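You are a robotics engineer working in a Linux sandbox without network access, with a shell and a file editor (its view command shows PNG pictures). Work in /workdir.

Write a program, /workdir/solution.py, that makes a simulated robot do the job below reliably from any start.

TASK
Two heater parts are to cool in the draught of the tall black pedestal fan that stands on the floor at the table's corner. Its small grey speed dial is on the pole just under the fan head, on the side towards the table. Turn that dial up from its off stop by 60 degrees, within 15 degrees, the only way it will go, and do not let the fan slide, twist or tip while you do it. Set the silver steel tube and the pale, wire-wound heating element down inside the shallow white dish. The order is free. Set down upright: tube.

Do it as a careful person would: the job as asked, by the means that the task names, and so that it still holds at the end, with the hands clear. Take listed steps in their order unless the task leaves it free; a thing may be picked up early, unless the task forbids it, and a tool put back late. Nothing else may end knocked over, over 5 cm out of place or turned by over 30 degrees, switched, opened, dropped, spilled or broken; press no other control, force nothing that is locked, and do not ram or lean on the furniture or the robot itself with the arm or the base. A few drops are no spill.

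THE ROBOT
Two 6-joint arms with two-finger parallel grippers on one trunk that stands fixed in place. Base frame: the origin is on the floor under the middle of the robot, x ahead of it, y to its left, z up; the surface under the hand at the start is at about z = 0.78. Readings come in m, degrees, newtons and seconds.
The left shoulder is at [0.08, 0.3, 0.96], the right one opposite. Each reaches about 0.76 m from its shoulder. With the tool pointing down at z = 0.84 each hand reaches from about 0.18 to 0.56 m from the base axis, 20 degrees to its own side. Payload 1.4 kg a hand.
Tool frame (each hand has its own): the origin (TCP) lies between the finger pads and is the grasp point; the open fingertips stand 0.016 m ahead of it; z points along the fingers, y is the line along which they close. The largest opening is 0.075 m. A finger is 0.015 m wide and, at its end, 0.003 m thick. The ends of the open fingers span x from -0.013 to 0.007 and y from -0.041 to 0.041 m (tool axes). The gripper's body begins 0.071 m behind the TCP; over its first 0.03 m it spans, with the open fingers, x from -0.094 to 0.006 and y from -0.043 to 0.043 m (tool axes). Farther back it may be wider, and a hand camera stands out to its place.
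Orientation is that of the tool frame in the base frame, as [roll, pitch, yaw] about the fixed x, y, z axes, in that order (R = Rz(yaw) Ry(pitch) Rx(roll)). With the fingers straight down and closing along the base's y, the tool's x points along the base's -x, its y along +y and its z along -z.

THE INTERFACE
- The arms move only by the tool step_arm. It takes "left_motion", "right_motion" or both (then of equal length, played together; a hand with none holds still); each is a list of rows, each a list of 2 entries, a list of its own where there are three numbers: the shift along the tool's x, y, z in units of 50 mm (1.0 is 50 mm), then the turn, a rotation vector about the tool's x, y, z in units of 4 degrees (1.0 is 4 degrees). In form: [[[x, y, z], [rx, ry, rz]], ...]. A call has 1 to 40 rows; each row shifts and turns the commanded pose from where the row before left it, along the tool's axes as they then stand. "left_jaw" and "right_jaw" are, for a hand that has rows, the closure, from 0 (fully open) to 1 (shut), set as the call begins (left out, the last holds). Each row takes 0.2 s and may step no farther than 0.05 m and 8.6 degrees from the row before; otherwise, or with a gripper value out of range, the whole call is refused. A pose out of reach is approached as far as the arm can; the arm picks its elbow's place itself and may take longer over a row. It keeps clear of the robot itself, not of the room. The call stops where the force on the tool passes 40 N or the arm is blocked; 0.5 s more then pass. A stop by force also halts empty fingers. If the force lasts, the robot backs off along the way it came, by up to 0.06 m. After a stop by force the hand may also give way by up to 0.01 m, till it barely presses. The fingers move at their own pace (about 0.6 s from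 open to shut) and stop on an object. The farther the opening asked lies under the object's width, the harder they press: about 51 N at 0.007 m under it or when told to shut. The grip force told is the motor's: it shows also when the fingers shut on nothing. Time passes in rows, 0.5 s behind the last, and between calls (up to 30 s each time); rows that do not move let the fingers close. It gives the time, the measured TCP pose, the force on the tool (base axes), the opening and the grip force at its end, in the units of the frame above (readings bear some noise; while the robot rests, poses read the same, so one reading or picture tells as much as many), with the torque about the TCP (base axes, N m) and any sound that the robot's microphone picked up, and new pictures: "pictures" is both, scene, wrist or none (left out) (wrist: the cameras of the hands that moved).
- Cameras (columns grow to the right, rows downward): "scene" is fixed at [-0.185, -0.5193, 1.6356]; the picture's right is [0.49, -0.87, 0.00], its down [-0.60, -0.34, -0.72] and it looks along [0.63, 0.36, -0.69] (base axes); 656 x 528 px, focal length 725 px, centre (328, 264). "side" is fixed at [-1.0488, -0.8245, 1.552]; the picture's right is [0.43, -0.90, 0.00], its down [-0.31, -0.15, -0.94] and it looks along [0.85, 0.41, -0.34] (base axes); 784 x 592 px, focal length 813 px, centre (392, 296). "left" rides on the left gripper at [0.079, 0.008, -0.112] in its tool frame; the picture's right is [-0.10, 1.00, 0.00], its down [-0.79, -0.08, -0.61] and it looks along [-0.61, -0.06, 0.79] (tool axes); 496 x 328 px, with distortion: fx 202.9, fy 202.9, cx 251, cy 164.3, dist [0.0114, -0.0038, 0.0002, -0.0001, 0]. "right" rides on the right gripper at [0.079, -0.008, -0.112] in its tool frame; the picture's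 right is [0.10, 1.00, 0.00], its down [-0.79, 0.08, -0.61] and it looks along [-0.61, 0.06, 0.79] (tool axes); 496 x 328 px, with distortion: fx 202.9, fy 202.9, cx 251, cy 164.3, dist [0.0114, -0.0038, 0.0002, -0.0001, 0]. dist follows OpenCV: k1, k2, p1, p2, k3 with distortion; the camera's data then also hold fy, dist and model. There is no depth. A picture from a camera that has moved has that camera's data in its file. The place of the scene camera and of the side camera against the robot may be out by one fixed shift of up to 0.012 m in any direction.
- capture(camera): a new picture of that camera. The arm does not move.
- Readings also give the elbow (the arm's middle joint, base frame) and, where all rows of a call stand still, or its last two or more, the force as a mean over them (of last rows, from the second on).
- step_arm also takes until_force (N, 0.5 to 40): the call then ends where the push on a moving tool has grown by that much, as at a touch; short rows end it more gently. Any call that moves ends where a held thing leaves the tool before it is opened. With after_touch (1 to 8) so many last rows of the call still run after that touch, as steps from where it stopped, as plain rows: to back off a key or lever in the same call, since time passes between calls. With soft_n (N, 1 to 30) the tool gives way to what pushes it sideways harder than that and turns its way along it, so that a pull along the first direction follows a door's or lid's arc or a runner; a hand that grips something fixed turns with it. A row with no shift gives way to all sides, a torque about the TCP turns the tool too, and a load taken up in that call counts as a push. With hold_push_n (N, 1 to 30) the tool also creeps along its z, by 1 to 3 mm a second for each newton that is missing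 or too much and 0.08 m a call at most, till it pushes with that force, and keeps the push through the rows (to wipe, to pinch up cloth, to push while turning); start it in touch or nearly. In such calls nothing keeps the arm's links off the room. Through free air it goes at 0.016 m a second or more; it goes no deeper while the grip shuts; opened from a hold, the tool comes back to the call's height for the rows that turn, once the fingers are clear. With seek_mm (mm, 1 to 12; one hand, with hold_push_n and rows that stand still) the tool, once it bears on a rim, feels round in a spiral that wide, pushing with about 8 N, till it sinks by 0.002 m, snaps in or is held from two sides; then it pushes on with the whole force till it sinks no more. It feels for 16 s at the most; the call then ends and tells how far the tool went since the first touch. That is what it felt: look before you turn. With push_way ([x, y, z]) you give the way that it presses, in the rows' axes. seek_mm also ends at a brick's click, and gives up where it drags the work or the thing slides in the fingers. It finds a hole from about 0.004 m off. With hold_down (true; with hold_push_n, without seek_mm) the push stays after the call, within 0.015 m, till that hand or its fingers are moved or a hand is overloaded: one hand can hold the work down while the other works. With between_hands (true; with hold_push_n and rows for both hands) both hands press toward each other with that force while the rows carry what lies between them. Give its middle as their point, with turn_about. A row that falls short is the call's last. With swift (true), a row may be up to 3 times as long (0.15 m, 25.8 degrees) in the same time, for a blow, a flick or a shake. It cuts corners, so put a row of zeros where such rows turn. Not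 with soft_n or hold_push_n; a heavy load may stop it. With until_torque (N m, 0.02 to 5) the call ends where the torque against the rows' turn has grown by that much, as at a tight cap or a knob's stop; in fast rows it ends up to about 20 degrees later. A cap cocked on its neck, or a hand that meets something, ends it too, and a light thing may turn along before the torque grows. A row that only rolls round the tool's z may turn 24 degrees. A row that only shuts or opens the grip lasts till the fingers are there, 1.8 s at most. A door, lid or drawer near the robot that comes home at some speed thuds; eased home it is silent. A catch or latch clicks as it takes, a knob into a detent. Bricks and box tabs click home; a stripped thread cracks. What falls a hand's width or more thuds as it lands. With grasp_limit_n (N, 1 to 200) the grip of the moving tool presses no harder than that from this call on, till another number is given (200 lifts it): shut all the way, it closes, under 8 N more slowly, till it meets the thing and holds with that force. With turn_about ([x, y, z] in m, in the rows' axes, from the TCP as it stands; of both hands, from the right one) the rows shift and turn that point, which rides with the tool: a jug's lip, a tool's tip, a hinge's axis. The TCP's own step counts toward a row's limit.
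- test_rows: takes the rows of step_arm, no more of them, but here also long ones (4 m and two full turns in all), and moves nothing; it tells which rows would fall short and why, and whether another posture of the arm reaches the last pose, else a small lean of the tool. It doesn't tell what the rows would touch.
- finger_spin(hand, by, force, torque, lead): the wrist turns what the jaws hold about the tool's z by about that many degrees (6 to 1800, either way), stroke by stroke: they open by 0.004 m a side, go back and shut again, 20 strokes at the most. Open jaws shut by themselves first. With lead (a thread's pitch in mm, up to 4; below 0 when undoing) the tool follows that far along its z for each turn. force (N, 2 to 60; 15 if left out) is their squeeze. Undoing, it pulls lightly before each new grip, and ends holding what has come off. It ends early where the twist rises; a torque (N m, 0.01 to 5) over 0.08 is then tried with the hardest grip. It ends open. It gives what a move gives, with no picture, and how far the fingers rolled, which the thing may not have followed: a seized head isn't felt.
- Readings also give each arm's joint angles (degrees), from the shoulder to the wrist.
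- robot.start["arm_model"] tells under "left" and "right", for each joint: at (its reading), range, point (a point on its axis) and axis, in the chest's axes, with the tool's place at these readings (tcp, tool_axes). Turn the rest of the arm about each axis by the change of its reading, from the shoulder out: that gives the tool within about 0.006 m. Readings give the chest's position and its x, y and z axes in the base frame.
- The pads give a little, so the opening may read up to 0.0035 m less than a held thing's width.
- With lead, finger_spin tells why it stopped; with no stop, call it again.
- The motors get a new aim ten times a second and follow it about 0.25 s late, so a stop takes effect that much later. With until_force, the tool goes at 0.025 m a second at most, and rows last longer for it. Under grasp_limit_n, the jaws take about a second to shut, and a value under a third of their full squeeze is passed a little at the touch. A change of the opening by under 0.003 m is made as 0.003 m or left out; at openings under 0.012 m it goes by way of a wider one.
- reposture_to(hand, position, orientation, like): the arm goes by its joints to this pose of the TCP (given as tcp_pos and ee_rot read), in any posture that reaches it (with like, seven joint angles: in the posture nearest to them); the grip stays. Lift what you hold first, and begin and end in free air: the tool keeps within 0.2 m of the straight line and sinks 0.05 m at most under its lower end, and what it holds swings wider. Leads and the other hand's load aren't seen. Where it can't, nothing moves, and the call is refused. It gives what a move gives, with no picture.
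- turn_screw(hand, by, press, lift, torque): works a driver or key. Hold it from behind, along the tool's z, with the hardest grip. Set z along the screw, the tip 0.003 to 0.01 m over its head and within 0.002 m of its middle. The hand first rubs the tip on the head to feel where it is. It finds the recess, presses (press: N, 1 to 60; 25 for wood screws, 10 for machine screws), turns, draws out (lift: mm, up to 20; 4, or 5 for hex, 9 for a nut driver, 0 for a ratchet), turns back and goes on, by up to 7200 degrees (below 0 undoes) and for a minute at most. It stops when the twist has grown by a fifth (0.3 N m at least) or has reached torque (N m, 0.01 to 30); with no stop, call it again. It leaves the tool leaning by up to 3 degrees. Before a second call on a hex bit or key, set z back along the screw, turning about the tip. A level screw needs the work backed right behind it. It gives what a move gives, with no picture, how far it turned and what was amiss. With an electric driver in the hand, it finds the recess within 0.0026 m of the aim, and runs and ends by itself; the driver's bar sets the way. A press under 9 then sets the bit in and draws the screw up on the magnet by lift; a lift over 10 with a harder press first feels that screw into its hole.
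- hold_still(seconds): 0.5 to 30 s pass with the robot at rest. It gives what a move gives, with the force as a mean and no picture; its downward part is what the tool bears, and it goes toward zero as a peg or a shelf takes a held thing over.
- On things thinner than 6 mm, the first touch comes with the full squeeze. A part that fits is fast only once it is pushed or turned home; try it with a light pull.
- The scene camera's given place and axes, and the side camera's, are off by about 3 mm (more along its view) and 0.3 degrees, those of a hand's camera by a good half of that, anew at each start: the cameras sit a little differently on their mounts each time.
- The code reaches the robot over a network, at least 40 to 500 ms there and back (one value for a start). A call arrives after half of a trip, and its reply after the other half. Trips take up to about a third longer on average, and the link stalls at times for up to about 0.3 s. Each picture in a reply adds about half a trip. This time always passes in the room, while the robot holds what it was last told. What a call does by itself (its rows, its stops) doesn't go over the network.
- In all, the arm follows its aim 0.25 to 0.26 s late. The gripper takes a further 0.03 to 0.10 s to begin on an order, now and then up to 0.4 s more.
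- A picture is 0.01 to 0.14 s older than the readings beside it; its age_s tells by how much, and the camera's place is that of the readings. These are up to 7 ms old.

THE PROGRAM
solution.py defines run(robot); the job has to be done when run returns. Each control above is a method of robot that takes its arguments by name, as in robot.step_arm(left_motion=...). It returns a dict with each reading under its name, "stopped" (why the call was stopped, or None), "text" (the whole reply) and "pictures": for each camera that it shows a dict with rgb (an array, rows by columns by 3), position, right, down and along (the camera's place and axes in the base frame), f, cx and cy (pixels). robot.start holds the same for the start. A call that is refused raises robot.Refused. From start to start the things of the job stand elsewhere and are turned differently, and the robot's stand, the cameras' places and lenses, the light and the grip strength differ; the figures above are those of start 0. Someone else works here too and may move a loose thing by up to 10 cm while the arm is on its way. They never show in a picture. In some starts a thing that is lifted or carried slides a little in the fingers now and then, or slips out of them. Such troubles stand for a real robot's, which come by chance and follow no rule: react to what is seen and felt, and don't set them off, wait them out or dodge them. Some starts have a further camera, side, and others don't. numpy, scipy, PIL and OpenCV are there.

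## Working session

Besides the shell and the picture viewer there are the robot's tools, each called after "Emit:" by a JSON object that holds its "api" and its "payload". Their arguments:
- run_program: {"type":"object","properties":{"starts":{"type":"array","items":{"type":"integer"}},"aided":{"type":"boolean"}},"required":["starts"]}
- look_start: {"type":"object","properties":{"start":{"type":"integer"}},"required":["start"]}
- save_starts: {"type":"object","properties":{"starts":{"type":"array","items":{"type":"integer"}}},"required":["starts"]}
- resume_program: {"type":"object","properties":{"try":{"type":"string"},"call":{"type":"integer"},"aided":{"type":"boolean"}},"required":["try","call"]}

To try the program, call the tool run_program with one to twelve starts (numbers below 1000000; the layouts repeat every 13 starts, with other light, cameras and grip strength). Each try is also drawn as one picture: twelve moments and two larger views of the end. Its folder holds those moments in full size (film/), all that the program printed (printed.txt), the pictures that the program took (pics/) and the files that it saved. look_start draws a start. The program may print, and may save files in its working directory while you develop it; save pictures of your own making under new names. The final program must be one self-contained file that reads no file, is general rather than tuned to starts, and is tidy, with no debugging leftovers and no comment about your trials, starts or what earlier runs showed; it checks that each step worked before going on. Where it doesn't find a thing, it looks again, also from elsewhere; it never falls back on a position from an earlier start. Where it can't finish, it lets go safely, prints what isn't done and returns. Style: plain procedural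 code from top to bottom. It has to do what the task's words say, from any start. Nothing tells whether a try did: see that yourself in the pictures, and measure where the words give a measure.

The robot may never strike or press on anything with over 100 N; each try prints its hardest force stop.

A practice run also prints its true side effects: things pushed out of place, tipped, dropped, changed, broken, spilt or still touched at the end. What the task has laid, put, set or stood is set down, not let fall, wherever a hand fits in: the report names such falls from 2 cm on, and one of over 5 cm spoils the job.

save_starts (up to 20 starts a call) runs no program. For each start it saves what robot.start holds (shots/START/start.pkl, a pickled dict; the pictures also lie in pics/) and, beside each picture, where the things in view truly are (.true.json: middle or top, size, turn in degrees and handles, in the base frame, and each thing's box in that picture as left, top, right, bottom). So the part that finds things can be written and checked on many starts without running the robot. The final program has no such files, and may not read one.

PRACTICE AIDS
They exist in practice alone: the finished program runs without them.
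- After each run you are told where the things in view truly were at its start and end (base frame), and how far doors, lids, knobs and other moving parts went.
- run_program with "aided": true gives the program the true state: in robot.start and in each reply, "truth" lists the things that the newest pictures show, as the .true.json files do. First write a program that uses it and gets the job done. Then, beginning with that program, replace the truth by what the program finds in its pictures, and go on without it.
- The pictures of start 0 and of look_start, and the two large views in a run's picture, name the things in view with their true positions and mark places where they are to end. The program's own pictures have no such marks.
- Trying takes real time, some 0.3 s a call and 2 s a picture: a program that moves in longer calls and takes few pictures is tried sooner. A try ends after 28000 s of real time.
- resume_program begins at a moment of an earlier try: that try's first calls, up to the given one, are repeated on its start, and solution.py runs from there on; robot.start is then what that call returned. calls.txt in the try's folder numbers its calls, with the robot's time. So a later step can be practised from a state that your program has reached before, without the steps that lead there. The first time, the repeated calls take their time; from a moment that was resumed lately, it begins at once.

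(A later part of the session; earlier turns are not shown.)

```bash
cd /workdir; cat src/p3.py src/p3b.py
```

```text
# ---------------------------------------------------------------- moving
# The job is one dictionary: the robot, its last reply, the belief, the objects found so far, the part that is held
# with the tool's pose in that part's frame, and for each hand the commanded pose, the way its joints last moved, and
# its joints at the last look.


def start_job(robot):
    reply = robot.start
    return {"robot": robot, "reply": reply, "belief": first_belief(reply), "known": [], "expected": THINGS,
            "held": None, "grip": None, "set down": set(), "fallen": set(), "clicks": 0, "rng": np.random.default_rng(0),
            "command": {hand: read_pose(reply, hand) for hand in HANDS},
            "lean": {hand: np.zeros(6) for hand in HANDS},
            "looked": {hand: solve_joints(hand, read_pose(reply, hand)) for hand in HANDS}}


def place(job, name):
    return place_of(job["belief"][0], name)


def missing(job):
    return [name for name in job["expected"] if name not in job["known"]]


def forget(job, name):
    job["known"] = [other for other in job["known"] if other != name]


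def joints_read(job, hand):
    return solve_joints(hand, read_pose(job["reply"], hand))


def tool_pose(job, hand):
    return true_pose(job["belief"][0], hand, read_pose(job["reply"], hand))


def opening_of(job, hand):
    return job["reply"][hand + "_width"]


def load_of(job, slide=0.0):
    """Balls in the tool frame that cover the held part, also if it should slide down so far in the fingers."""
    if job["held"] is None:
        return None
    balls = np.vstack([thing_balls(job["held"]) - [0, 0, drop, 0] for drop in {0, slide}])
    return np.c_[carry(inverse(job["grip"]), balls[:, :3]), balls[:, 3]]


def own_body(job, hand):
    other = HANDS[hand == "right"]
    return [DECK, MAST] + arm_obstacles(other, joints_read(job, other), 0.03)


def surroundings(job, hand, room):
    """All that an arm must keep clear of. While a thing is missing, it may stand anywhere on the bench."""
    obstacles = obstacles_of(job["belief"][0], [name for name in job["known"] if name != job["held"]], room)
    if "bench" in job["known"] and missing(job):
        obstacles.append(block(place(job, "bench"), [0, -BENCH_WIDTH, 0], [2.5, 0, TUBE_HEIGHT + DISH_FLOOR], room))
    return obstacles + own_body(job, hand)


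def reach_margin(job, hand, poses):
    """The joints at these poses, and by how many degrees they keep within reach; one less for each missing mm."""
    q = solve_joints(hand, poses)
    margin = np.minimum(joint_margin(q), joint_margin(reading_joints(job["belief"][0], hand, poses)))
    return q, margin - 1000 * apart(link_frames(hand, q)[3], poses)[0]


def leeway(job, hand, poses, opening):
    """How far the arm keeps from its surroundings at these poses (-1 where it cannot reach), and its joints there."""
    q, margin = reach_margin(job, hand, poses)
    free = np.full(margin.shape, -1.0)
    if np.any(margin > 4):
        free[margin > 4] = clearance(hand, q[margin > 4], opening, surroundings(job, hand, 0), load_of(job))
    return free, q


def send(job, hand, poses, opening=None, **options):
    """Command these poses, one a row unless a step is too long for that. Returns why the arm stopped, or None."""
    poses = np.concatenate([job["command"][hand][None], poses])
    metres, degrees = apart(poses[:-1], poses[1:])
    parts = np.maximum(metres / 0.048, degrees / 8.3).astype(int) + 1
    poses = np.concatenate([between(a, b, np.arange(1, n + 1) / n) for a, b, n in zip(poses, poses[1:], parts)])
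    if opening is not None:
        options[hand + "_jaw"] = float(np.clip(1 - opening / FULL_OPENING, 0, 1))
    for batch in np.array_split(poses, (len(poses) + 39) // 40):
        steps = inverse(np.concatenate([job["command"][hand][None], batch[:-1]])) @ batch
        rows = np.stack([steps[:, :3, 3] / 0.05, np.degrees(rotvec(steps[:, :3, :3])) / 4], 1).tolist()
        try:
            job["reply"] = reply = job["robot"].step_arm(**{hand + "_motion": rows}, **options)
        except job["robot"].Refused:
            return "refused"
        job["clicks"] += "click" in str(reply.get("heard"))
        lost = reply["stopped"] or "out of reach" in reply["text"] or apart(batch[-1], read_pose(reply, hand))[0] > 0.05
        job["command"][hand] = read_pose(reply, hand) if lost else batch[-1]
        if lost:
            debug("lost", job=job, hand=hand)
            return reply["stopped"] or "fell short"
    return None


def dead_band(hand, q):
    """How far each joint trails its command, in degrees: friction grows with the lever that a joint bears."""
    upper, fore, wrist, tool = (f[:2, 3] for f in link_frames(hand, q))
    levers = np.linalg.norm(tool - np.array([upper, fore, wrist]), axis=1)
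    return np.r_[0.2, [0, 0.25, 0.3] + levers * [1.35, 0.6, 1.6], 0.3, 0.25]


def follow(job, hand, poses, speed=0.1, **options):
    """Lead the tool through these true poses, with a soft start and stop and with friction made up for."""
    q = np.vstack([joints_read(job, hand), reading_joints(job["belief"][0], hand, poses)])
    path = link_frames(hand, q)[3]
    metres, degrees = apart(path[:-1], path[1:])
    way = np.r_[0, np.cumsum(np.maximum(metres, degrees * max(0.003, speed / 30)) + 1e-9)]
    count = int(np.ceil(way[-1] / (speed * 0.2))) + 2
    ramp = np.minimum(np.minimum(np.arange(count), np.arange(count)[::-1]) + 0.7, 2)
    q = np.stack([np.interp(np.r_[0, np.cumsum(ramp)] / ramp.sum() * way[-1], way, c) for c in q.T], -1)
    lean, aims = job["lean"][hand], []
    sag = solve_joints(hand, job["command"][hand]) - q[0] - lean * dead_band(hand, q[0])
    for before, after in zip(q, q[1:]):
        lean = np.clip(lean + (after - before) / 0.15, -1, 1)
        aims.append(after + sag + lean * dead_band(hand, after))
    job["lean"][hand] = lean
    return send(job, hand, link_frames(hand, np.clip(aims, JOINT_LOW + 3, JOINT_HIGH))[3], **options)


def glide(job, hand, goal, speed=0.08, **options):
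    return follow(job, hand, between(tool_pose(job, hand), goal, np.linspace(0.1, 1, 10)), speed, **options)


def settle(job, hand, goal, within=0.002, tries=3):
    """Lead the soft arm on until it has come to the goal; ease off if it is held up. Returns the distance that is left."""
    for _ in range(tries):
        metres, degrees = apart(tool_pose(job, hand), goal)
        if (metres < within and degrees < 1.5) or glide(job, hand, goal, 0.04):
            break
        short = (goal - tool_pose(job, hand))[:3, 3]
        if np.linalg.norm(short) > 0.009 + 0.15 * metres:
            send(job, hand, shift(-short) @ job["command"][hand][None])
            break
    return apart(tool_pose(job, hand), goal)[0]


def set_jaws(job, hand, opening, rows=3, **options):
    return send(job, hand, np.array([job["command"][hand]] * rows), opening, **options)


def travel(job, hand, goal, room=0.015, speed=0.18, **options):
    """Go to a pose round the obstacles. Returns whether the arm got there."""
    start, end = solve_joints(hand, np.array([tool_pose(job, hand), goal]))
    path = plan_joint_path(hand, start, end, opening_of(job, hand), surroundings(job, hand, room), load_of(job, 0.025))
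    return path is not None and not follow(job, hand, path, speed, **options)


def rise(job, hand):
    """Take the hand up and back in a straight line, just far enough to have room."""
    now = tool_pose(job, hand)
    back, up = combos(np.arange(0, 0.101, 0.02), np.arange(0, 0.161, 0.02))
    offsets = up[:, None] * Z + back[:, None] * unit((arm_base(hand) - now[:3, 3]) * [1, 1, 0])
    free = leeway(job, hand, shift(np.linspace(0, offsets, 7)) @ now, opening_of(job, hand))[0]
    worth = np.minimum(free[-1], 0.035) + 5 * np.minimum(free.min(0) - min(free[0, 0], 0.01), 0) - 0.05 * up - 0.08 * back
    if np.argmax(worth) > 0:
        glide(job, hand, shift(offsets[np.argmax(worth)]) @ now)


# ---------------------------------------------------------------- looking


def photograph(job, hand, pictures="wrist"):
    """New pictures, with the arm at rest. The slack of its joints has changed by as much as they have moved."""
    send(job, hand, job["command"][hand][None], pictures=pictures)
    q = joints_read(job, hand)
    keep = min(0.9, np.exp(-np.linalg.norm(q - job["looked"][hand]) / 40))
    job["belief"] = loosen(job["belief"], SLOT[hand][6:12], keep, SLACK * np.sqrt(1 - keep ** 2))
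    job["looked"][hand] = q
    return [make_view(job["reply"], name) for name in job["reply"]["pictures"]]


def camera_mount(job, hand):
    """The hand's camera in its tool frame."""
    start = job["robot"].start
    return inverse(read_pose(start, hand)) @ camera_frame(start["pictures"][hand])


def aim_camera(job, hand, target, eyes, above):
    """Tool poses, at random rolls, that put the camera at these places with the target in view, at least so many
    degrees above the middle of the picture, where the fingers end."""
    ahead, rng = unit(target - eyes), job["rng"]
    right = unit(np.cross(rng.normal(size=eyes.shape), ahead))
    rot = np.stack([right, np.cross(ahead, right), ahead], -1)
    rot = rot @ turn(X, -rng.uniform(above, 24 + above / 3, len(eyes))) @ turn(Y, rng.uniform(-25, 25, len(eyes)))
    return frame(rot, eyes) @ inverse(camera_mount(job, hand))


def go_to_view(job, hand, target, eyes, merits, room, posture=None, above=0):
    """Bring the camera to the best of these places that has room and needs no strange posture."""
    poses = aim_camera(job, hand, target, eyes, above)
    free, q = leeway(job, hand, poses, opening_of(job, hand))
    strange = np.linalg.norm((q - (joints_read(job, hand) if posture is None else posture)) * [1, 1, 1, 1, 1, 0.5], axis=1)
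    worth = merits - strange / 120 + 60 * np.minimum(free - room, 0) + np.minimum(joint_margin(q) - 20, 0) / 30
    return any(travel(job, hand, poses[i], room / 2) for i in np.argsort(-worth)[:4] if free[i] > room / 2)
# ---------------------------------------------------------------- finding the objects

FRESH = {name: [metres, metres, degrees, 0.0003, 0.05, 0.05] for name, metres, degrees in
         (("bench", 0.02, 2), ("fan", 0.015, 6), ("dish", 0.01, 5), ("element", 0.008, 6), ("tube", 0.008, 5))}
LEANING = [0.008, 0.008, 6, 0.004, 4, 4]
CONVINCING = {"bench": 0.45, "fan": 0.4, "dish": 0.55, "element": 0.58, "tube": 0.5}


def guess_bench(belief, views):
    """Where the corner of a pale, colourless top fits best into a plan of the room at table height."""
    cells = np.stack(combos(*[np.arange(-130, 131) / 100] * 2, [TABLE_Z]), -1).reshape(261, 261, 3)
    plan = 0
    for view in views:
        low, high = view["image"].min(-1), view["image"].max(-1)
        pale = np.clip((low - 1.5 * (high - low) - np.percentile(high, 95) + 0.7) / 0.2, -1, 1)
        plan = plan + sample((pale * view["free"]).astype(np.float32), project(view, camera_of(belief[0], view), cells))
    plan, pattern, options = plan.clip(-0.3, 1), np.full((140, 43), -1, np.float32), []
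    pattern[20:, :33] = 1
    for yaw in range(-90, 91, 2):
        turned = (cells @ turn(Z, yaw).T)[..., :2]
        scores = cv2.filter2D(sample(plan, turned[..., ::-1] * 100 + 130), -1, pattern, None, (33, 20), 0, cv2.BORDER_CONSTANT)
        scores[np.linalg.norm(turned, axis=-1) > 0.8] = 0
        options.append((scores.max(), *turned.reshape(-1, 2)[np.argmax(scores)], yaw))
    corner, nearby = flat(*max(options)[1:]), combos(np.arange(-0.3, 0.31, 0.02), [-0.02, 0, 0.02], [-3, 0, 3])
    return [values_of(corner), *search(belief, views, "bench", values_of(corner @ flat(*nearby, 0)), 0.02, 3)]


def guess_fan(belief, views):
    """Places for the fan: on the floor near the bench's corner, facing the bench."""
    x, y, swing = combos(np.arange(-0.4, 0.8, 0.025), np.arange(0.1, 0.8, 0.025), np.arange(-45, 46, 15))
    poses = place_of(belief[0], "bench") @ flat(x, y, np.degrees(np.arctan2(-0.18 - y, 0.5 - x)) + swing, -TABLE_Z)
    places = search(belief, views, "fan", values_of(poses), 0.025, 12, 3)
    return [*places, *values_of(pose_of(places[0]) @ flat(0, 0, [-30, -15, 15, 30], 0))]


def bench_spots(state, step, swing):
    """A grid of frames over the part of the bench that is within reach."""
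    x, y, yaw = combos(np.arange(0, 0.9, step), np.arange(-0.005, 0.015 - BENCH_WIDTH, -step), np.arange(0, 180, 1.5 * swing))
    spots = place_of(state, "bench") @ flat(x, y, yaw, 0)
    return spots[np.min([apart(spots, shift(arm_base(hand)))[0] for hand in HANDS], 0) < 0.88]


def resting(state, name, poses, known):
    """A part's poses, raised where it is on the floor of the dish, and how far its middle line keeps from the things."""
    line = carry(poses, thing_balls(name)[:, :3])
    if "dish" in known:
        lowest = carry(inverse(place_of(state, "dish")), line[np.arange(len(line)), line[..., 2].argmin(1)])
        poses = shift(DISH_FLOOR * Z * np.all(np.abs(lowest[:, :2]) < DISH_HALF, 1, keepdims=True)) @ poses
    return poses, gap(obstacles_of(state, known, 0)[1:], line + 0.003 * Z, 0)


def guess_thing(belief, views, name, known):
    """Places for a loose thing on the bench or in the dish, clear of the known ones."""
    step, swing = {"dish": (0.016, 8), "tube": (0.008, 180), "element": (0.012, 10)}[name]
    poses = bench_spots(belief[0], step, swing)
    if name != "dish":
        poses, room = resting(belief[0], name, poses, known)
        poses = poses[room > 0.003]
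    return search(belief, views, name, values_of(poses), step, swing)


def guess_fallen(belief, views, name, known):
    """Places for a part that lies or leans on something. A tube keeps the top end that it was last thought to have."""
    spots, guesses = bench_spots(belief[0], 0.012, 10), []
    beside = spots[resting(belief[0], name, spots @ lying(name), known)[1] < 0.02]
    leaning = (beside[:, None] @ lying(name, np.r_[-62:-11:10, 12:63:10])).reshape(-1, 4, 4)
    for poses, most in ((spots @ lying(name), 1), (leaning, 0.024)):
        poses, room = resting(belief[0], name, poses, known)
        guesses += search(belief, views, name, values_of(poses[(room > 0.01) & (room < most)]), 0.012, 10)
    poses = pose_of(np.array(guesses))
    if name == "tube":
        poses[poses[:, :3, 2] @ place_of(belief[0], name)[:3, 2] < 0] @= END_FOR_END
    return list(values_of(poses))


def spread_of(name, values):
    """The doubt about a place that has just been guessed."""
    return LEANING if np.any(np.abs(np.sin(np.radians(2 * values[4:]))) > 0.15) else FRESH[name]


def find(belief, views, name, known, fallen):
    """The state in which an object shows best in these pictures, and how many of its edges are found there: none, if
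    it is not convincing."""
    if name in THINGS:
        views = [unexplained(belief[0], view, [other for other in known if other != "fan"]) for view in views]
        guesses = guess_thing(belief, views, name, known) + (guess_fallen(belief, views, name, known) if fallen else [])
    else:
        guesses = guess_fan(belief, views) if name == "fan" else guess_bench(belief, views)
    if belief[0][SLOT[name]].any():
        guesses.append(belief[0][SLOT[name]])
    fits = [align(assume(belief, SLOT[name], guess, spread_of(name, guess)), views, [name], known + [name]) for guess in guesses]
    for (state, _), score, tally in sorted(fits, key=lambda fit: -fit[1]):
        found, visible = tally[name]
        debug("find", name, state[SLOT[name]], round(score), tally[name].round(), [round(f[1]) for f in fits])
        if toppled(name, place_of(state, name)):
            if found > max(18, 0.38 * visible) and score > 25:
                return state, found
        elif found > max(25, CONVINCING[name] * visible) and (name not in PARTS or darkness(state, views, name, known) > 0.5):
            return state, found
    return belief[0], 0


def study(job, views, wanted=()):
    """Bring the belief up to these pictures: search for the wanted objects that are missing or fit poorly, and give
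    up the things that have left their places. Returns the names of the objects that show well."""
    before, untried, hints = job["belief"], [name for name in wanted if name != job["held"]], []
    while True:
        known = job["known"]
        names = [name for name in known if name != job["held"]]
        job["belief"], _, tally = align(before, views, names, known, hints) if names else (before, 0, {})
        debug("tally", {name: t.round().tolist() for name, t in tally.items()})
        for name in [name for name in untried if name not in tally or tally[name][0] < 0.7 * tally[name][1] - 5]:
            if name != "bench" and "bench" not in known:
                return []
            untried.remove(name)
            others = [other for other in known if other != name]
            state, found = find((job["belief"][0], job["belief"][1] + 0.1 * before[1]), views, name, others, name in job["fallen"])
            if found > 1.25 * tally.get(name, [0])[0] + 5:
                before = assume(before, SLOT[name], state[SLOT[name]], spread_of(name, state[SLOT[name]]))
                job["known"], hints = others + [name], [state]
                break
        else:
            gone = [name for name in THINGS if name in wanted and name in names and tally[name][0] < 0.35 * tally[name][1] - 5]
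            if not gone:
                return [name for name in names if tally[name][0] > max(12, 0.38 * tally[name][1])]
            job["known"] = [name for name in known if name not in gone]


def look(job, hand, wanted=(), pictures="wrist"):
    """Take pictures and study them. Returns the names of the objects that show well."""
    views = photograph(job, hand, pictures)
    for name in THINGS:
        job["belief"] = loosen(job["belief"], SLOT[name][:3], 1, [0.001, 0.001, 0.5])
    if holding(job, hand):
        carried = values_of(tool_pose(job, hand) @ inverse(job["grip"]))
        job["belief"] = assume(job["belief"], SLOT[job["held"]], carried, FRESH[job["held"]])
    return study(job, views, wanted)


def nearest_hand(point):
    return min(HANDS, key=lambda hand: np.linalg.norm(point - arm_base(hand)))


def look_down_at(job, hand, target, wanted):
    """Look at a place on the bench from above, and with the fixed cameras."""
    offsets = job["rng"].uniform([-0.3, -0.3, 0.2], [0.3, 0.3, 0.34], (8000, 3))
    rise(job, hand)
    go_to_view(job, hand, target, target + offsets, -8 * np.linalg.norm(offsets[:, :2], axis=1), 0.035, above=12 * bool(job["fallen"]))
    return look(job, hand, wanted, "both")


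def find_room(job):
    """Find the bench and the fan, and then make sure of them with the hand that is farther from the bench."""
    start = job["reply"]
    views = [make_view(start, name) for name in start["pictures"]]
    for attempt in range(4):
        study(job, views, OBJECTS[:2])
        if "fan" in job["known"]:
            break
        for hand in HANDS:
            glide(job, hand, shift(0.015 * Z) @ tool_pose(job, hand) @ frame(turn(Z, (-1) ** attempt * 20), 0 * Z))
        views = photograph(job, "left") + photograph(job, "right", "both")
    else:
        return False
    hand = HANDS[nearest_hand(place(job, "bench")[:3, 3]) == "right"]
    target = carry(place(job, "fan"), np.array([[0.05, 0, 1.08]]))
    eyes = arm_base(hand) + job["rng"].uniform([0.05, -0.3, -0.1], [0.45, 0.3, 0.2], (8000, 3))
    if go_to_view(job, hand, target, eyes, -10 * np.abs(np.linalg.norm(eyes - target, axis=1) - 0.5), 0.045):
        views = views + photograph(job, hand)
    rough = job["belief"], job["known"]
    job["belief"], job["known"] = first_belief(start), []
    for name in OBJECTS[:2]:
        job["belief"] = assume(job["belief"], SLOT[name], rough[0][0][SLOT[name]], FRESH[name])
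    study(job, views, OBJECTS)
    if "fan" not in job["known"]:
        job["belief"], job["known"] = rough
    return True


def find_things(job, hand):
    """Search for the loose things that are missing, first where they were last seen and then twice along the bench;
    give up those that are nowhere to be seen. A part that is not found in the first round may have fallen over."""
    along = np.array([[0.08, -0.1, 0], [0.35, -0.12, 0], [0.15, -0.25, 0], [0.55, -0.15, 0], [0.35, -0.25, 0]])
    last_seen = [place(job, name)[:3, 3] * [1, 1, 0] + TABLE_Z * Z for name in missing(job) if place(job, name)[2, 3] > 0]
    for _ in range(2):
        for target in 2 * last_seen + list(carry(place(job, "bench"), along)):
            if missing(job):
                look_down_at(job, hand, target, THINGS)
        job["fallen"] |= set(missing(job)) & set(PARTS)
    job["expected"] = [name for name in THINGS if name in job["known"]]


def close_views(job, hand, middle, directions):
    """Pictures of a point from close by, as nearly from these directions as the arm can manage."""
    views, offsets = [], job["rng"].uniform(-0.2, 0.2, (30000, 3))
    for direction in directions:
        misses = np.linalg.norm(offsets - 0.165 * unit(direction), axis=1)
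        rise(job, hand)
        if go_to_view(job, hand, middle, middle + offsets[misses < 0.14], -40 * misses[misses < 0.14], 0.025, above=12):
            views += photograph(job, hand)
    return views or photograph(job, hand)


def reorient(job, name, change):
    values = values_of(place(job, name) @ change)
    job["belief"] = assume(job["belief"], SLOT[name], values, np.multiply(spread_of(name, values), 0.25))


def examine_tube(job, hand):
    """Look closely at the toppled tube, from its ends and from above, to fix its place and tell its foot from its top."""
    evidence = 0
    for _ in range(3):
        pose = place(job, "tube")
        directions = pose[:3, 1] + np.outer([0.8, -0.8, 0.1, -0.1], pose[:3, 2])
        views = close_views(job, hand, carry(pose, TUBE_HEIGHT / 2 * Z[None]), directions)
        forget(job, "tube")
        study(job, views, ["tube"])
        if "tube" not in job["known"] or not toppled("tube", place(job, "tube")):
            return
        evidence += sum(groove_depth(job["belief"][0], view, False) - groove_depth(job["belief"][0], view, True) for view in views)
        debug("grooves", [[round(float(groove_depth(job["belief"][0], view, top)), 2) for top in (False, True)] for view in views])
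        if abs(evidence) > 0.25:
            break
    reorient(job, "tube", END_FOR_END if evidence < 0 else np.eye(4))


def examine_element(job, hand):
    """Whether the element has rolled over in its fall, so that its terminals are no longer on top. If they are on a
    side, that side is made its -y side."""
    pose = place(job, "element")
    views = close_views(job, hand, carry(pose, ELEMENT_HALF[2] * Z[None]), Z + np.outer([1.2, 0, -1.2], pose[:3, 1]))
    study(job, views, ["element"])
    scores = np.fmax.reduce([brassiness(job["belief"][0], view, job["known"]) for view in views])
    face = np.argmax(np.nan_to_num(scores, nan=0.11).max(1))
    debug("brass", face, scores.round(2).tolist())
    reorient(job, "element", flat(0, 0, 180 * (face == 1), 0))
    return face > 0
```

```bash
cd /workdir/dev; cat c7.py; echo ------; cat c5.py; echo -----; cat solution_topple.py; echo ----; cat edit.py; cat final.py; ls ../runs | tail -30
```

```text
from c1 import *
from c3 import labels
main.debug=lambda *a,**k: None
def case(name,seed,n):
    rng=np.random.default_rng([seed,n]); s=(n+seed)%13
    job=true_job(s); st=job['belief'][0]; a=place(job,name)[:3,3].copy(); b=place(job,'dish')[:3,3]; job['fallen']={name}
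    other=PARTS[name=='element']
    if name=='tube': st[SLOT['element']]=values_of(place(job,'dish')@flat(*rng.uniform(-1,1,2)*[.02,.03],rng.uniform(-20,20),DISH_FLOOR)); parts=['tube']
    else: parts=list(PARTS)
    while True:
        c=a+(b-a)*rng.uniform(.4,1.2)+rng.normal(size=3)*(.06 if name=='tube' else .03)
        P=flat(c[0],c[1],rng.uniform(0,360))@lying(name); P,room=resting(st,name,P[None],['bench','dish',other])
        inb=(inverse(place(job,'bench'))@P[0])[:2,3]
        if room[0]>0.019 and inb[0]>0.02 and -BENCH_WIDTH+.02<inb[1]<-0.02: break
    st[SLOT[name]]=values_of(P[0]); return job,parts,s,c,P[0],room[0]
if __name__=='__main__':
  name=sys.argv[1]; seed=int(sys.argv[2]); only=[int(x) for x in sys.argv[4:]]
  for n in only or range(int(sys.argv[3])):
    job,parts,s,c,P,room=case(name,seed,n); t=time.time(); r=plan_steps(job,'right',parts)
    ok=r is not None and any(x==name for x,_ in r[0])
    if not ok: steps=[(name,'nearer'),(name,'dish')]; r=steps,choose(job,'right',steps)[2]
    S=strains(job,'right',r[0],r[1][None])[0]; out=' '.join('%s %.2f'%(l,v) for l,v in zip(labels(job,r[0]),S) if v>.95)
    rad=c[:2]-[.06,-.3]; ax=P[:2,2] if name=='tube' else P[:2,0]; ang=np.degrees(np.arccos(abs(unit(rad)@ax)))
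    print(n,s,'ok' if ok else 'NO','r %.2f'%np.linalg.norm(rad),'cross %.0f'%ang,'dish' if wall_gap(inverse(place(job,'dish'))@P,name)>-.01 else '','room %.3f'%room,'%.0fs'%(time.time()-t),[x[:2]+'>'+y[:2] for x,y in r[0]],(r[1][0,[0,1,7]]*[70,35,45]).round().astype(int).tolist(),out,flush=True)
------
from c1 import *
from c3 import labels
main.debug=lambda *a,**k: None
seed=int(sys.argv[1]); rng=np.random.default_rng(seed); name=sys.argv[3]
for n in range(int(sys.argv[2])):
    s=(n+seed)%13
    job=true_job(s); st=job['belief'][0]; P0=place(job,name)
    while True:
        a=rng.uniform(0,2*np.pi); d=rng.uniform(.06,.1)*np.array([np.cos(a),np.sin(a),0]); P=shift(d)@P0
        pts=carry(P,thing_balls(name)[:,:3]) if name!='dish' else carry(P,np.stack(combos(np.linspace(-.09,.09,7),np.linspace(-.07,.07,5),[.02]),-1))
        room=gap(obstacles_of(st,[k for k in ['bench','dish','element','tube'] if k!=name],0)[1:],pts,0)
        inb=carry(inverse(place(job,'bench')),pts)
        if room>(0.03 if name!='dish' else .015) and inb[:,0].min()>0.02 and inb[:,1].max()<-0.02 and inb[:,1].min()>-.34: break
    st[SLOT[name]]=values_of(P); t=time.time(); r=plan_steps(job,'right',list(PARTS))
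    ok=r is not None and sum(g=='dish' for _,g in r[0])==2
    out=''
    if not ok:
        steps=[('element','dish'),('tube','dish')]; r=steps,choose(job,'right',steps)[2]
    S=strains(job,'right',r[0],r[1][None])[0]; out=' '.join('%s %.2f'%(l,v) for l,v in zip(labels(job,r[0]),S) if v>.85)
    print(name,n,s,ok,P[:2,3],'r %.2f'%np.linalg.norm(P[:2,3]-[.06,-.3]),'room %.3f'%room,'%.0fs'%(time.time()-t),[x[:2]+'>'+y[:2] for x,y in r[0]],out,flush=True)
-----
import sys; sys.path.insert(0,'/workdir/dev')
from ex import *
def run(robot):
    """rehearsal only: let the tube topple once, then recover"""
    robot=Rec(robot); instrument(); job=start_job(robot)
    rng=np.random.default_rng(int(job['reply']['pictures']['right']['rgb'].sum())%100000); f=rng.uniform(.1,1.2)
    follow0=main.follow
    def follow(job,hand,poses,speed=0.1,**o):
        if job['held']=='tube' and len(poses)==25:
            i=int(np.clip(f*25,2,25)); follow0(job,hand,poses[:i],speed)
            main.follow=follow0; debug('INJECT',f)
            a=rng.uniform(0,6.28); now=tool_pose(job,hand)
            glide(job,hand,frame(turn(np.array([np.cos(a),np.sin(a),0]),24)@now[:3,:3],now[:3,3]-.005*Z))
            set_jaws(job,hand,.065,4); set_jaws(job,hand,0,4); return 'dropped'
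        return follow0(job,hand,poses,speed,**o)
    main.follow=follow
    try:
        find_room(job); hand=nearest_hand(carry(place(job,'bench'),np.array([[0.3,-0.18,0]]))[0])
        move_parts(job,hand); print([bool(in_dish(job,n)) for n in PARTS])
    except Exception: traceback.print_exc(file=sys.stdout)
    finally: robot.save()
----
def sub(f,a,b):
    f='/workdir/src/'+f+'.py'; s=open(f).read(); assert s.count(a)==1,(f,a,s.count(a)); open(f,'w').write(s.replace(a,b))
def fn(f,name,new):
    f='/workdir/src/'+f+'.py'; s=open(f).read(); i=s.index('def %s('%name); j=s.find('\n\n\n',i); j=len(s) if j<0 else j
    open(f,'w').write((s[:i]+new.strip('\n')+s[j:] if new else s[:i]+s[j+3:]).rstrip('\n')+'\n')
import re,glob
s='\n\n'.join(open(f).read().strip('\n')+'\n' for f in sorted(glob.glob('/workdir/src/p[0-8]*.py')))
s=''.join(l for l in s.splitlines(True) if not re.match(r'\s*debug\(',l))
assert 'debug' not in s
open('/workdir/solution.py','w').write(s); compile(s,'s','exec'); print(s.count('\n'),'lines')
022_start52
022_start53
022_start54
022_start55
022_start56
024_start46
025_start13
025_start14
025_start15
025_start16
025_start17
025_start18
025_start19
025_start20
025_start21
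025_start22
025_start23
025_start24
026_start13
026_start14
026_start15
026_start16
026_start17
026_start19
026_start20
026_start21
026_start22
026_start23
026_start24
026_start25
```

```bash
cd /workdir/dev; cat c1.py; echo ----; cat c3.py; echo; echo ----; cat ex.py; echo ---; cat lk.py | head -40; diff ../src_024/p5.py ../src/p5.py; diff ../src_022/p6.py ../src/p6.py
```

```text
from tv import *
def true_job(s):
    d,T=load(s); P=truth_places(T)
    class R: start=d
    job=start_job(R)
    for k in P: job['belief']=assume(job['belief'],SLOT[k],P[k],FRESH[k]); job['known'].append(k)
    return job
if __name__=='__main__':
  for s in map(int,sys.argv[1:]):
    job=true_job(s)
    for order in (PARTS,PARTS[::-1]):
        t=time.time(); c,w,ch=choose(job,'right',order)
        print(s,order[0][:2],'%.1fs cost %.2f worst %.2f'%(time.time()-t,c,w),(ch*[1,1000,1,1000,1000,1]).round().astype(int).tolist(),flush=True)
----
from show import *
def labels(job,steps):
    L=[]
    for i,(n,g) in enumerate(steps):
        others=[o for o in job['known'] if o!=n]
        for st in ['put']+['take']*(not(i==0 and n==job['held'])):
            L+=[f'{i}{n[:2]}.{st}.{x}' for x in ['reach','body']+others]
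        L+=[f'{i}self']*(g=='nearer' and n!=job['held'])
        L+=[f'{i}{n[:2]}.apart.{o}' for o in others if o in THINGS and o!=g]+[f'{i}wall',f'{i}along',f'{i}side']
    return L
def job_at(run,i):
    L,K=loadrun(run); k=K[i]; job=dict(k['before']); job['reply']=L[k['call']][2]; job['belief']=(k['state'],job['belief'][1]); job['known']=k['known']
    class R: start=L[0][2]
    job['robot']=R; return job
if __name__=='__main__':
    job=job_at('010_start5',3); print(job['belief'][0][SLOT['right']][:15])
    for steps in ([('element','bench'),('element','dish'),('tube','dish')],[('element','bench'),('tube','dish'),('element','dish')],[('element','bench'),('element','dish')]):
        for rounds in (50,150):
            c,w,ch=choose(job,'right',steps,rounds=rounds); S=strains(job,'right',steps,ch[None])[0]
            print('cost %.2f'%c,(ch*[70,30,180,70,50,180]).round().astype(int).tolist(),' '.join('%s %.2f'%(l,v) for l,v in zip(labels(job,steps),S) if v>.6),flush=True)

----
import sys; sys.path.insert(0,'/workdir/dev')
from tv import *
import traceback
class Rec:
    """logs calls, and the belief after each look"""
    def __init__(s,robot):
        s.r=robot; s.start=robot.start; s.Refused=robot.Refused; s.log=[('start',{},robot.start)]; s.looks=[]
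    def __getattr__(s,n):
        f=getattr(s.r,n)
        def g(**k):
            r=f(**k); s.log.append((n,k,r)); return r
        return g
    def save(s):
        pickle.dump(s.log,open('log.pkl','wb')); pickle.dump(s.looks,open('looks.pkl','wb'))
def instrument(nodside=False):
    study0=main.study
    def study(job,views,wanted=()):
        R=job['robot']; before={k:v for k,v in job.items() if k not in('robot','reply')}; before=pickle.loads(pickle.dumps(before))
        out=study0(job,views,wanted); st=job['belief'][0]
        R.looks.append(dict(call=len(R.log)-1,before=before,state=st,known=list(job['known']),held=job['held'],wanted=list(wanted),seen=out))
        T=truth(job['reply'].get('truth',[])); s=''
        for k in THINGS:
            if k in T and k in job['known']:
                c=carry(place(job,k),np.array([[0,0,{'tube':.0475,'element':.0155,'dish':.017}[k]]]))[0]
                s+=' %s %s'%(k[:2],((c-T[k]['centre'])*1000).round().astype(int).tolist())
        debug('LOOK',len(R.looks)-1,'call',len(R.log)-1,'t',job['reply']['t'],'seen',[n[:2] for n in out],s)
        return out
    main.study=study
def resume_job(robot,run,look):
    """robot: Rec. job as it was after the given look of an earlier try (resume at that look's call)"""
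    L=pickle.load(open(f'/workdir/runs/{run}/log.pkl','rb')); k=pickle.load(open(f'/workdir/runs/{run}/looks.pkl','rb'))[look]
    now=robot.start; robot.start=L[0][2]; job=start_job(robot); job.update(k['before']); job['reply']=now
    robot.log=[L[0],('resume',{},now)]
    return job,k
def inject_drop(job,share_tube=0.7):
    """rehearsal only: open the jaws once in the middle of a carry"""
    rng=np.random.default_rng(int(job['reply']['pictures']['right']['rgb'].sum())%100000)
    todo={'name':'tube' if rng.random()<share_tube else 'element','f':rng.uniform(.15,1.1)}
    follow0=main.follow
    def follow(job,hand,poses,speed=0.1,**o):
        if job['held']==todo['name'] and job['held'] and len(poses)>=30:
            todo['name']=None; i=int(min(todo['f'],1)*len(poses)); debug('INJECT',job['held'],todo['f'])
            follow0(job,hand,poses[:max(i-3,1)],speed)
            follow0(job,hand,poses[max(i-3,1):i+4],speed,opening=0.058); set_jaws(job,hand,0,4); return 'dropped'
        return follow0(job,hand,poses,speed,**o)
    main.follow=follow
---
from lc import *
R=pickle.load(open('/tmp/r1.pkl','rb'))
def chroma(v):
    im=v['image']; g=im.mean(-1); t=im-g[...,None]; pale=g>np.percentile(g,80)
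    t=t-np.median(t[pale],0); return t
def pts(v,eyes):
    eye=eyes[:,:3,3]
    ring=turn(Z,np.degrees(np.arctan2(eye[:,1:2],eye[:,:1]))+[-62,-40,-22,-7,7,22,40,62])@X*TUBE_RADIUS
    px=project(v,eyes[:,None],ring[:,None]+np.linspace(0.008,TUBE_HEIGHT-0.008,6)[:,None,None]*Z)[0]
    ok=sample(v['free'],px).min(-1)>.99; t=sample(chroma(v),px)[ok]
    return np.c_[np.ptp(t,axis=-1).max(-1),(t[...,1]*1.5).max(-1),np.ptp(t-t.mean(1,keepdims=True),axis=-1).max(-1)]
T=[];F=[]
for j,_,cands,t,_ in R:
    c=C[j]; cands=sorted([x for x in cands if x['top']],key=lambda x:-x['score'])
    t=[x for x in cands if x['off'][0]<8 and x['off'][1]<8][:1]; f=[x for x in cands if x['off'][0]>60 and sum(x['sheen'])>.4][:1]
    for v in views_of(c):
        for l,xs in((T,t),(F,f)):
            for x in xs: l.append(pts(v,eyes_of(x['state'][None],v,'tube')))
for l in(T,F): print(np.percentile(np.vstack(l),[10,25,50,75,90,97],axis=0).T.round(2))
12c12
<     if name is not None and abs(opening_of(job, hand) - PART_WIDTH[name]) > 0.008:
---
>     if name is not None and opening_of(job, hand) < PART_WIDTH[name] - 0.008:
30,32c30,31
<     grip = grip_of(name, aim, place(job, name), choice) @ sidestep(job, name, place(job, name), choice)
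<     planned, opening = place(job, name) @ grip, PART_WIDTH[name] + TAKE_ROOM
<     wanted = [] if toppled(name, place(job, name)) else [name]
---
>     grip, opening = open_grip(job, name, aim, place(job, name), choice)
>     planned, wanted = place(job, name) @ grip, [] if toppled(name, place(job, name)) else [name]
45c44
<         if abs(opening_of(job, hand) - PART_WIDTH[name]) < 0.006:
---
>         if -0.006 < opening_of(job, hand) - PART_WIDTH[name] < (0.03 if aim == "nearer" else 0.006):
99c98
<     set_jaws(job, hand, PART_WIDTH[name] + LEAVE_ROOM, 4)
---
>     set_jaws(job, hand, opening_of(job, hand) + LEAVE_ROOM - 0.002, 4)
132c131
<                 spot = spot_of(job, steps[0][1], choices[0])
---
>                 spot = spot_of(job, *steps[0], choices[0])
```

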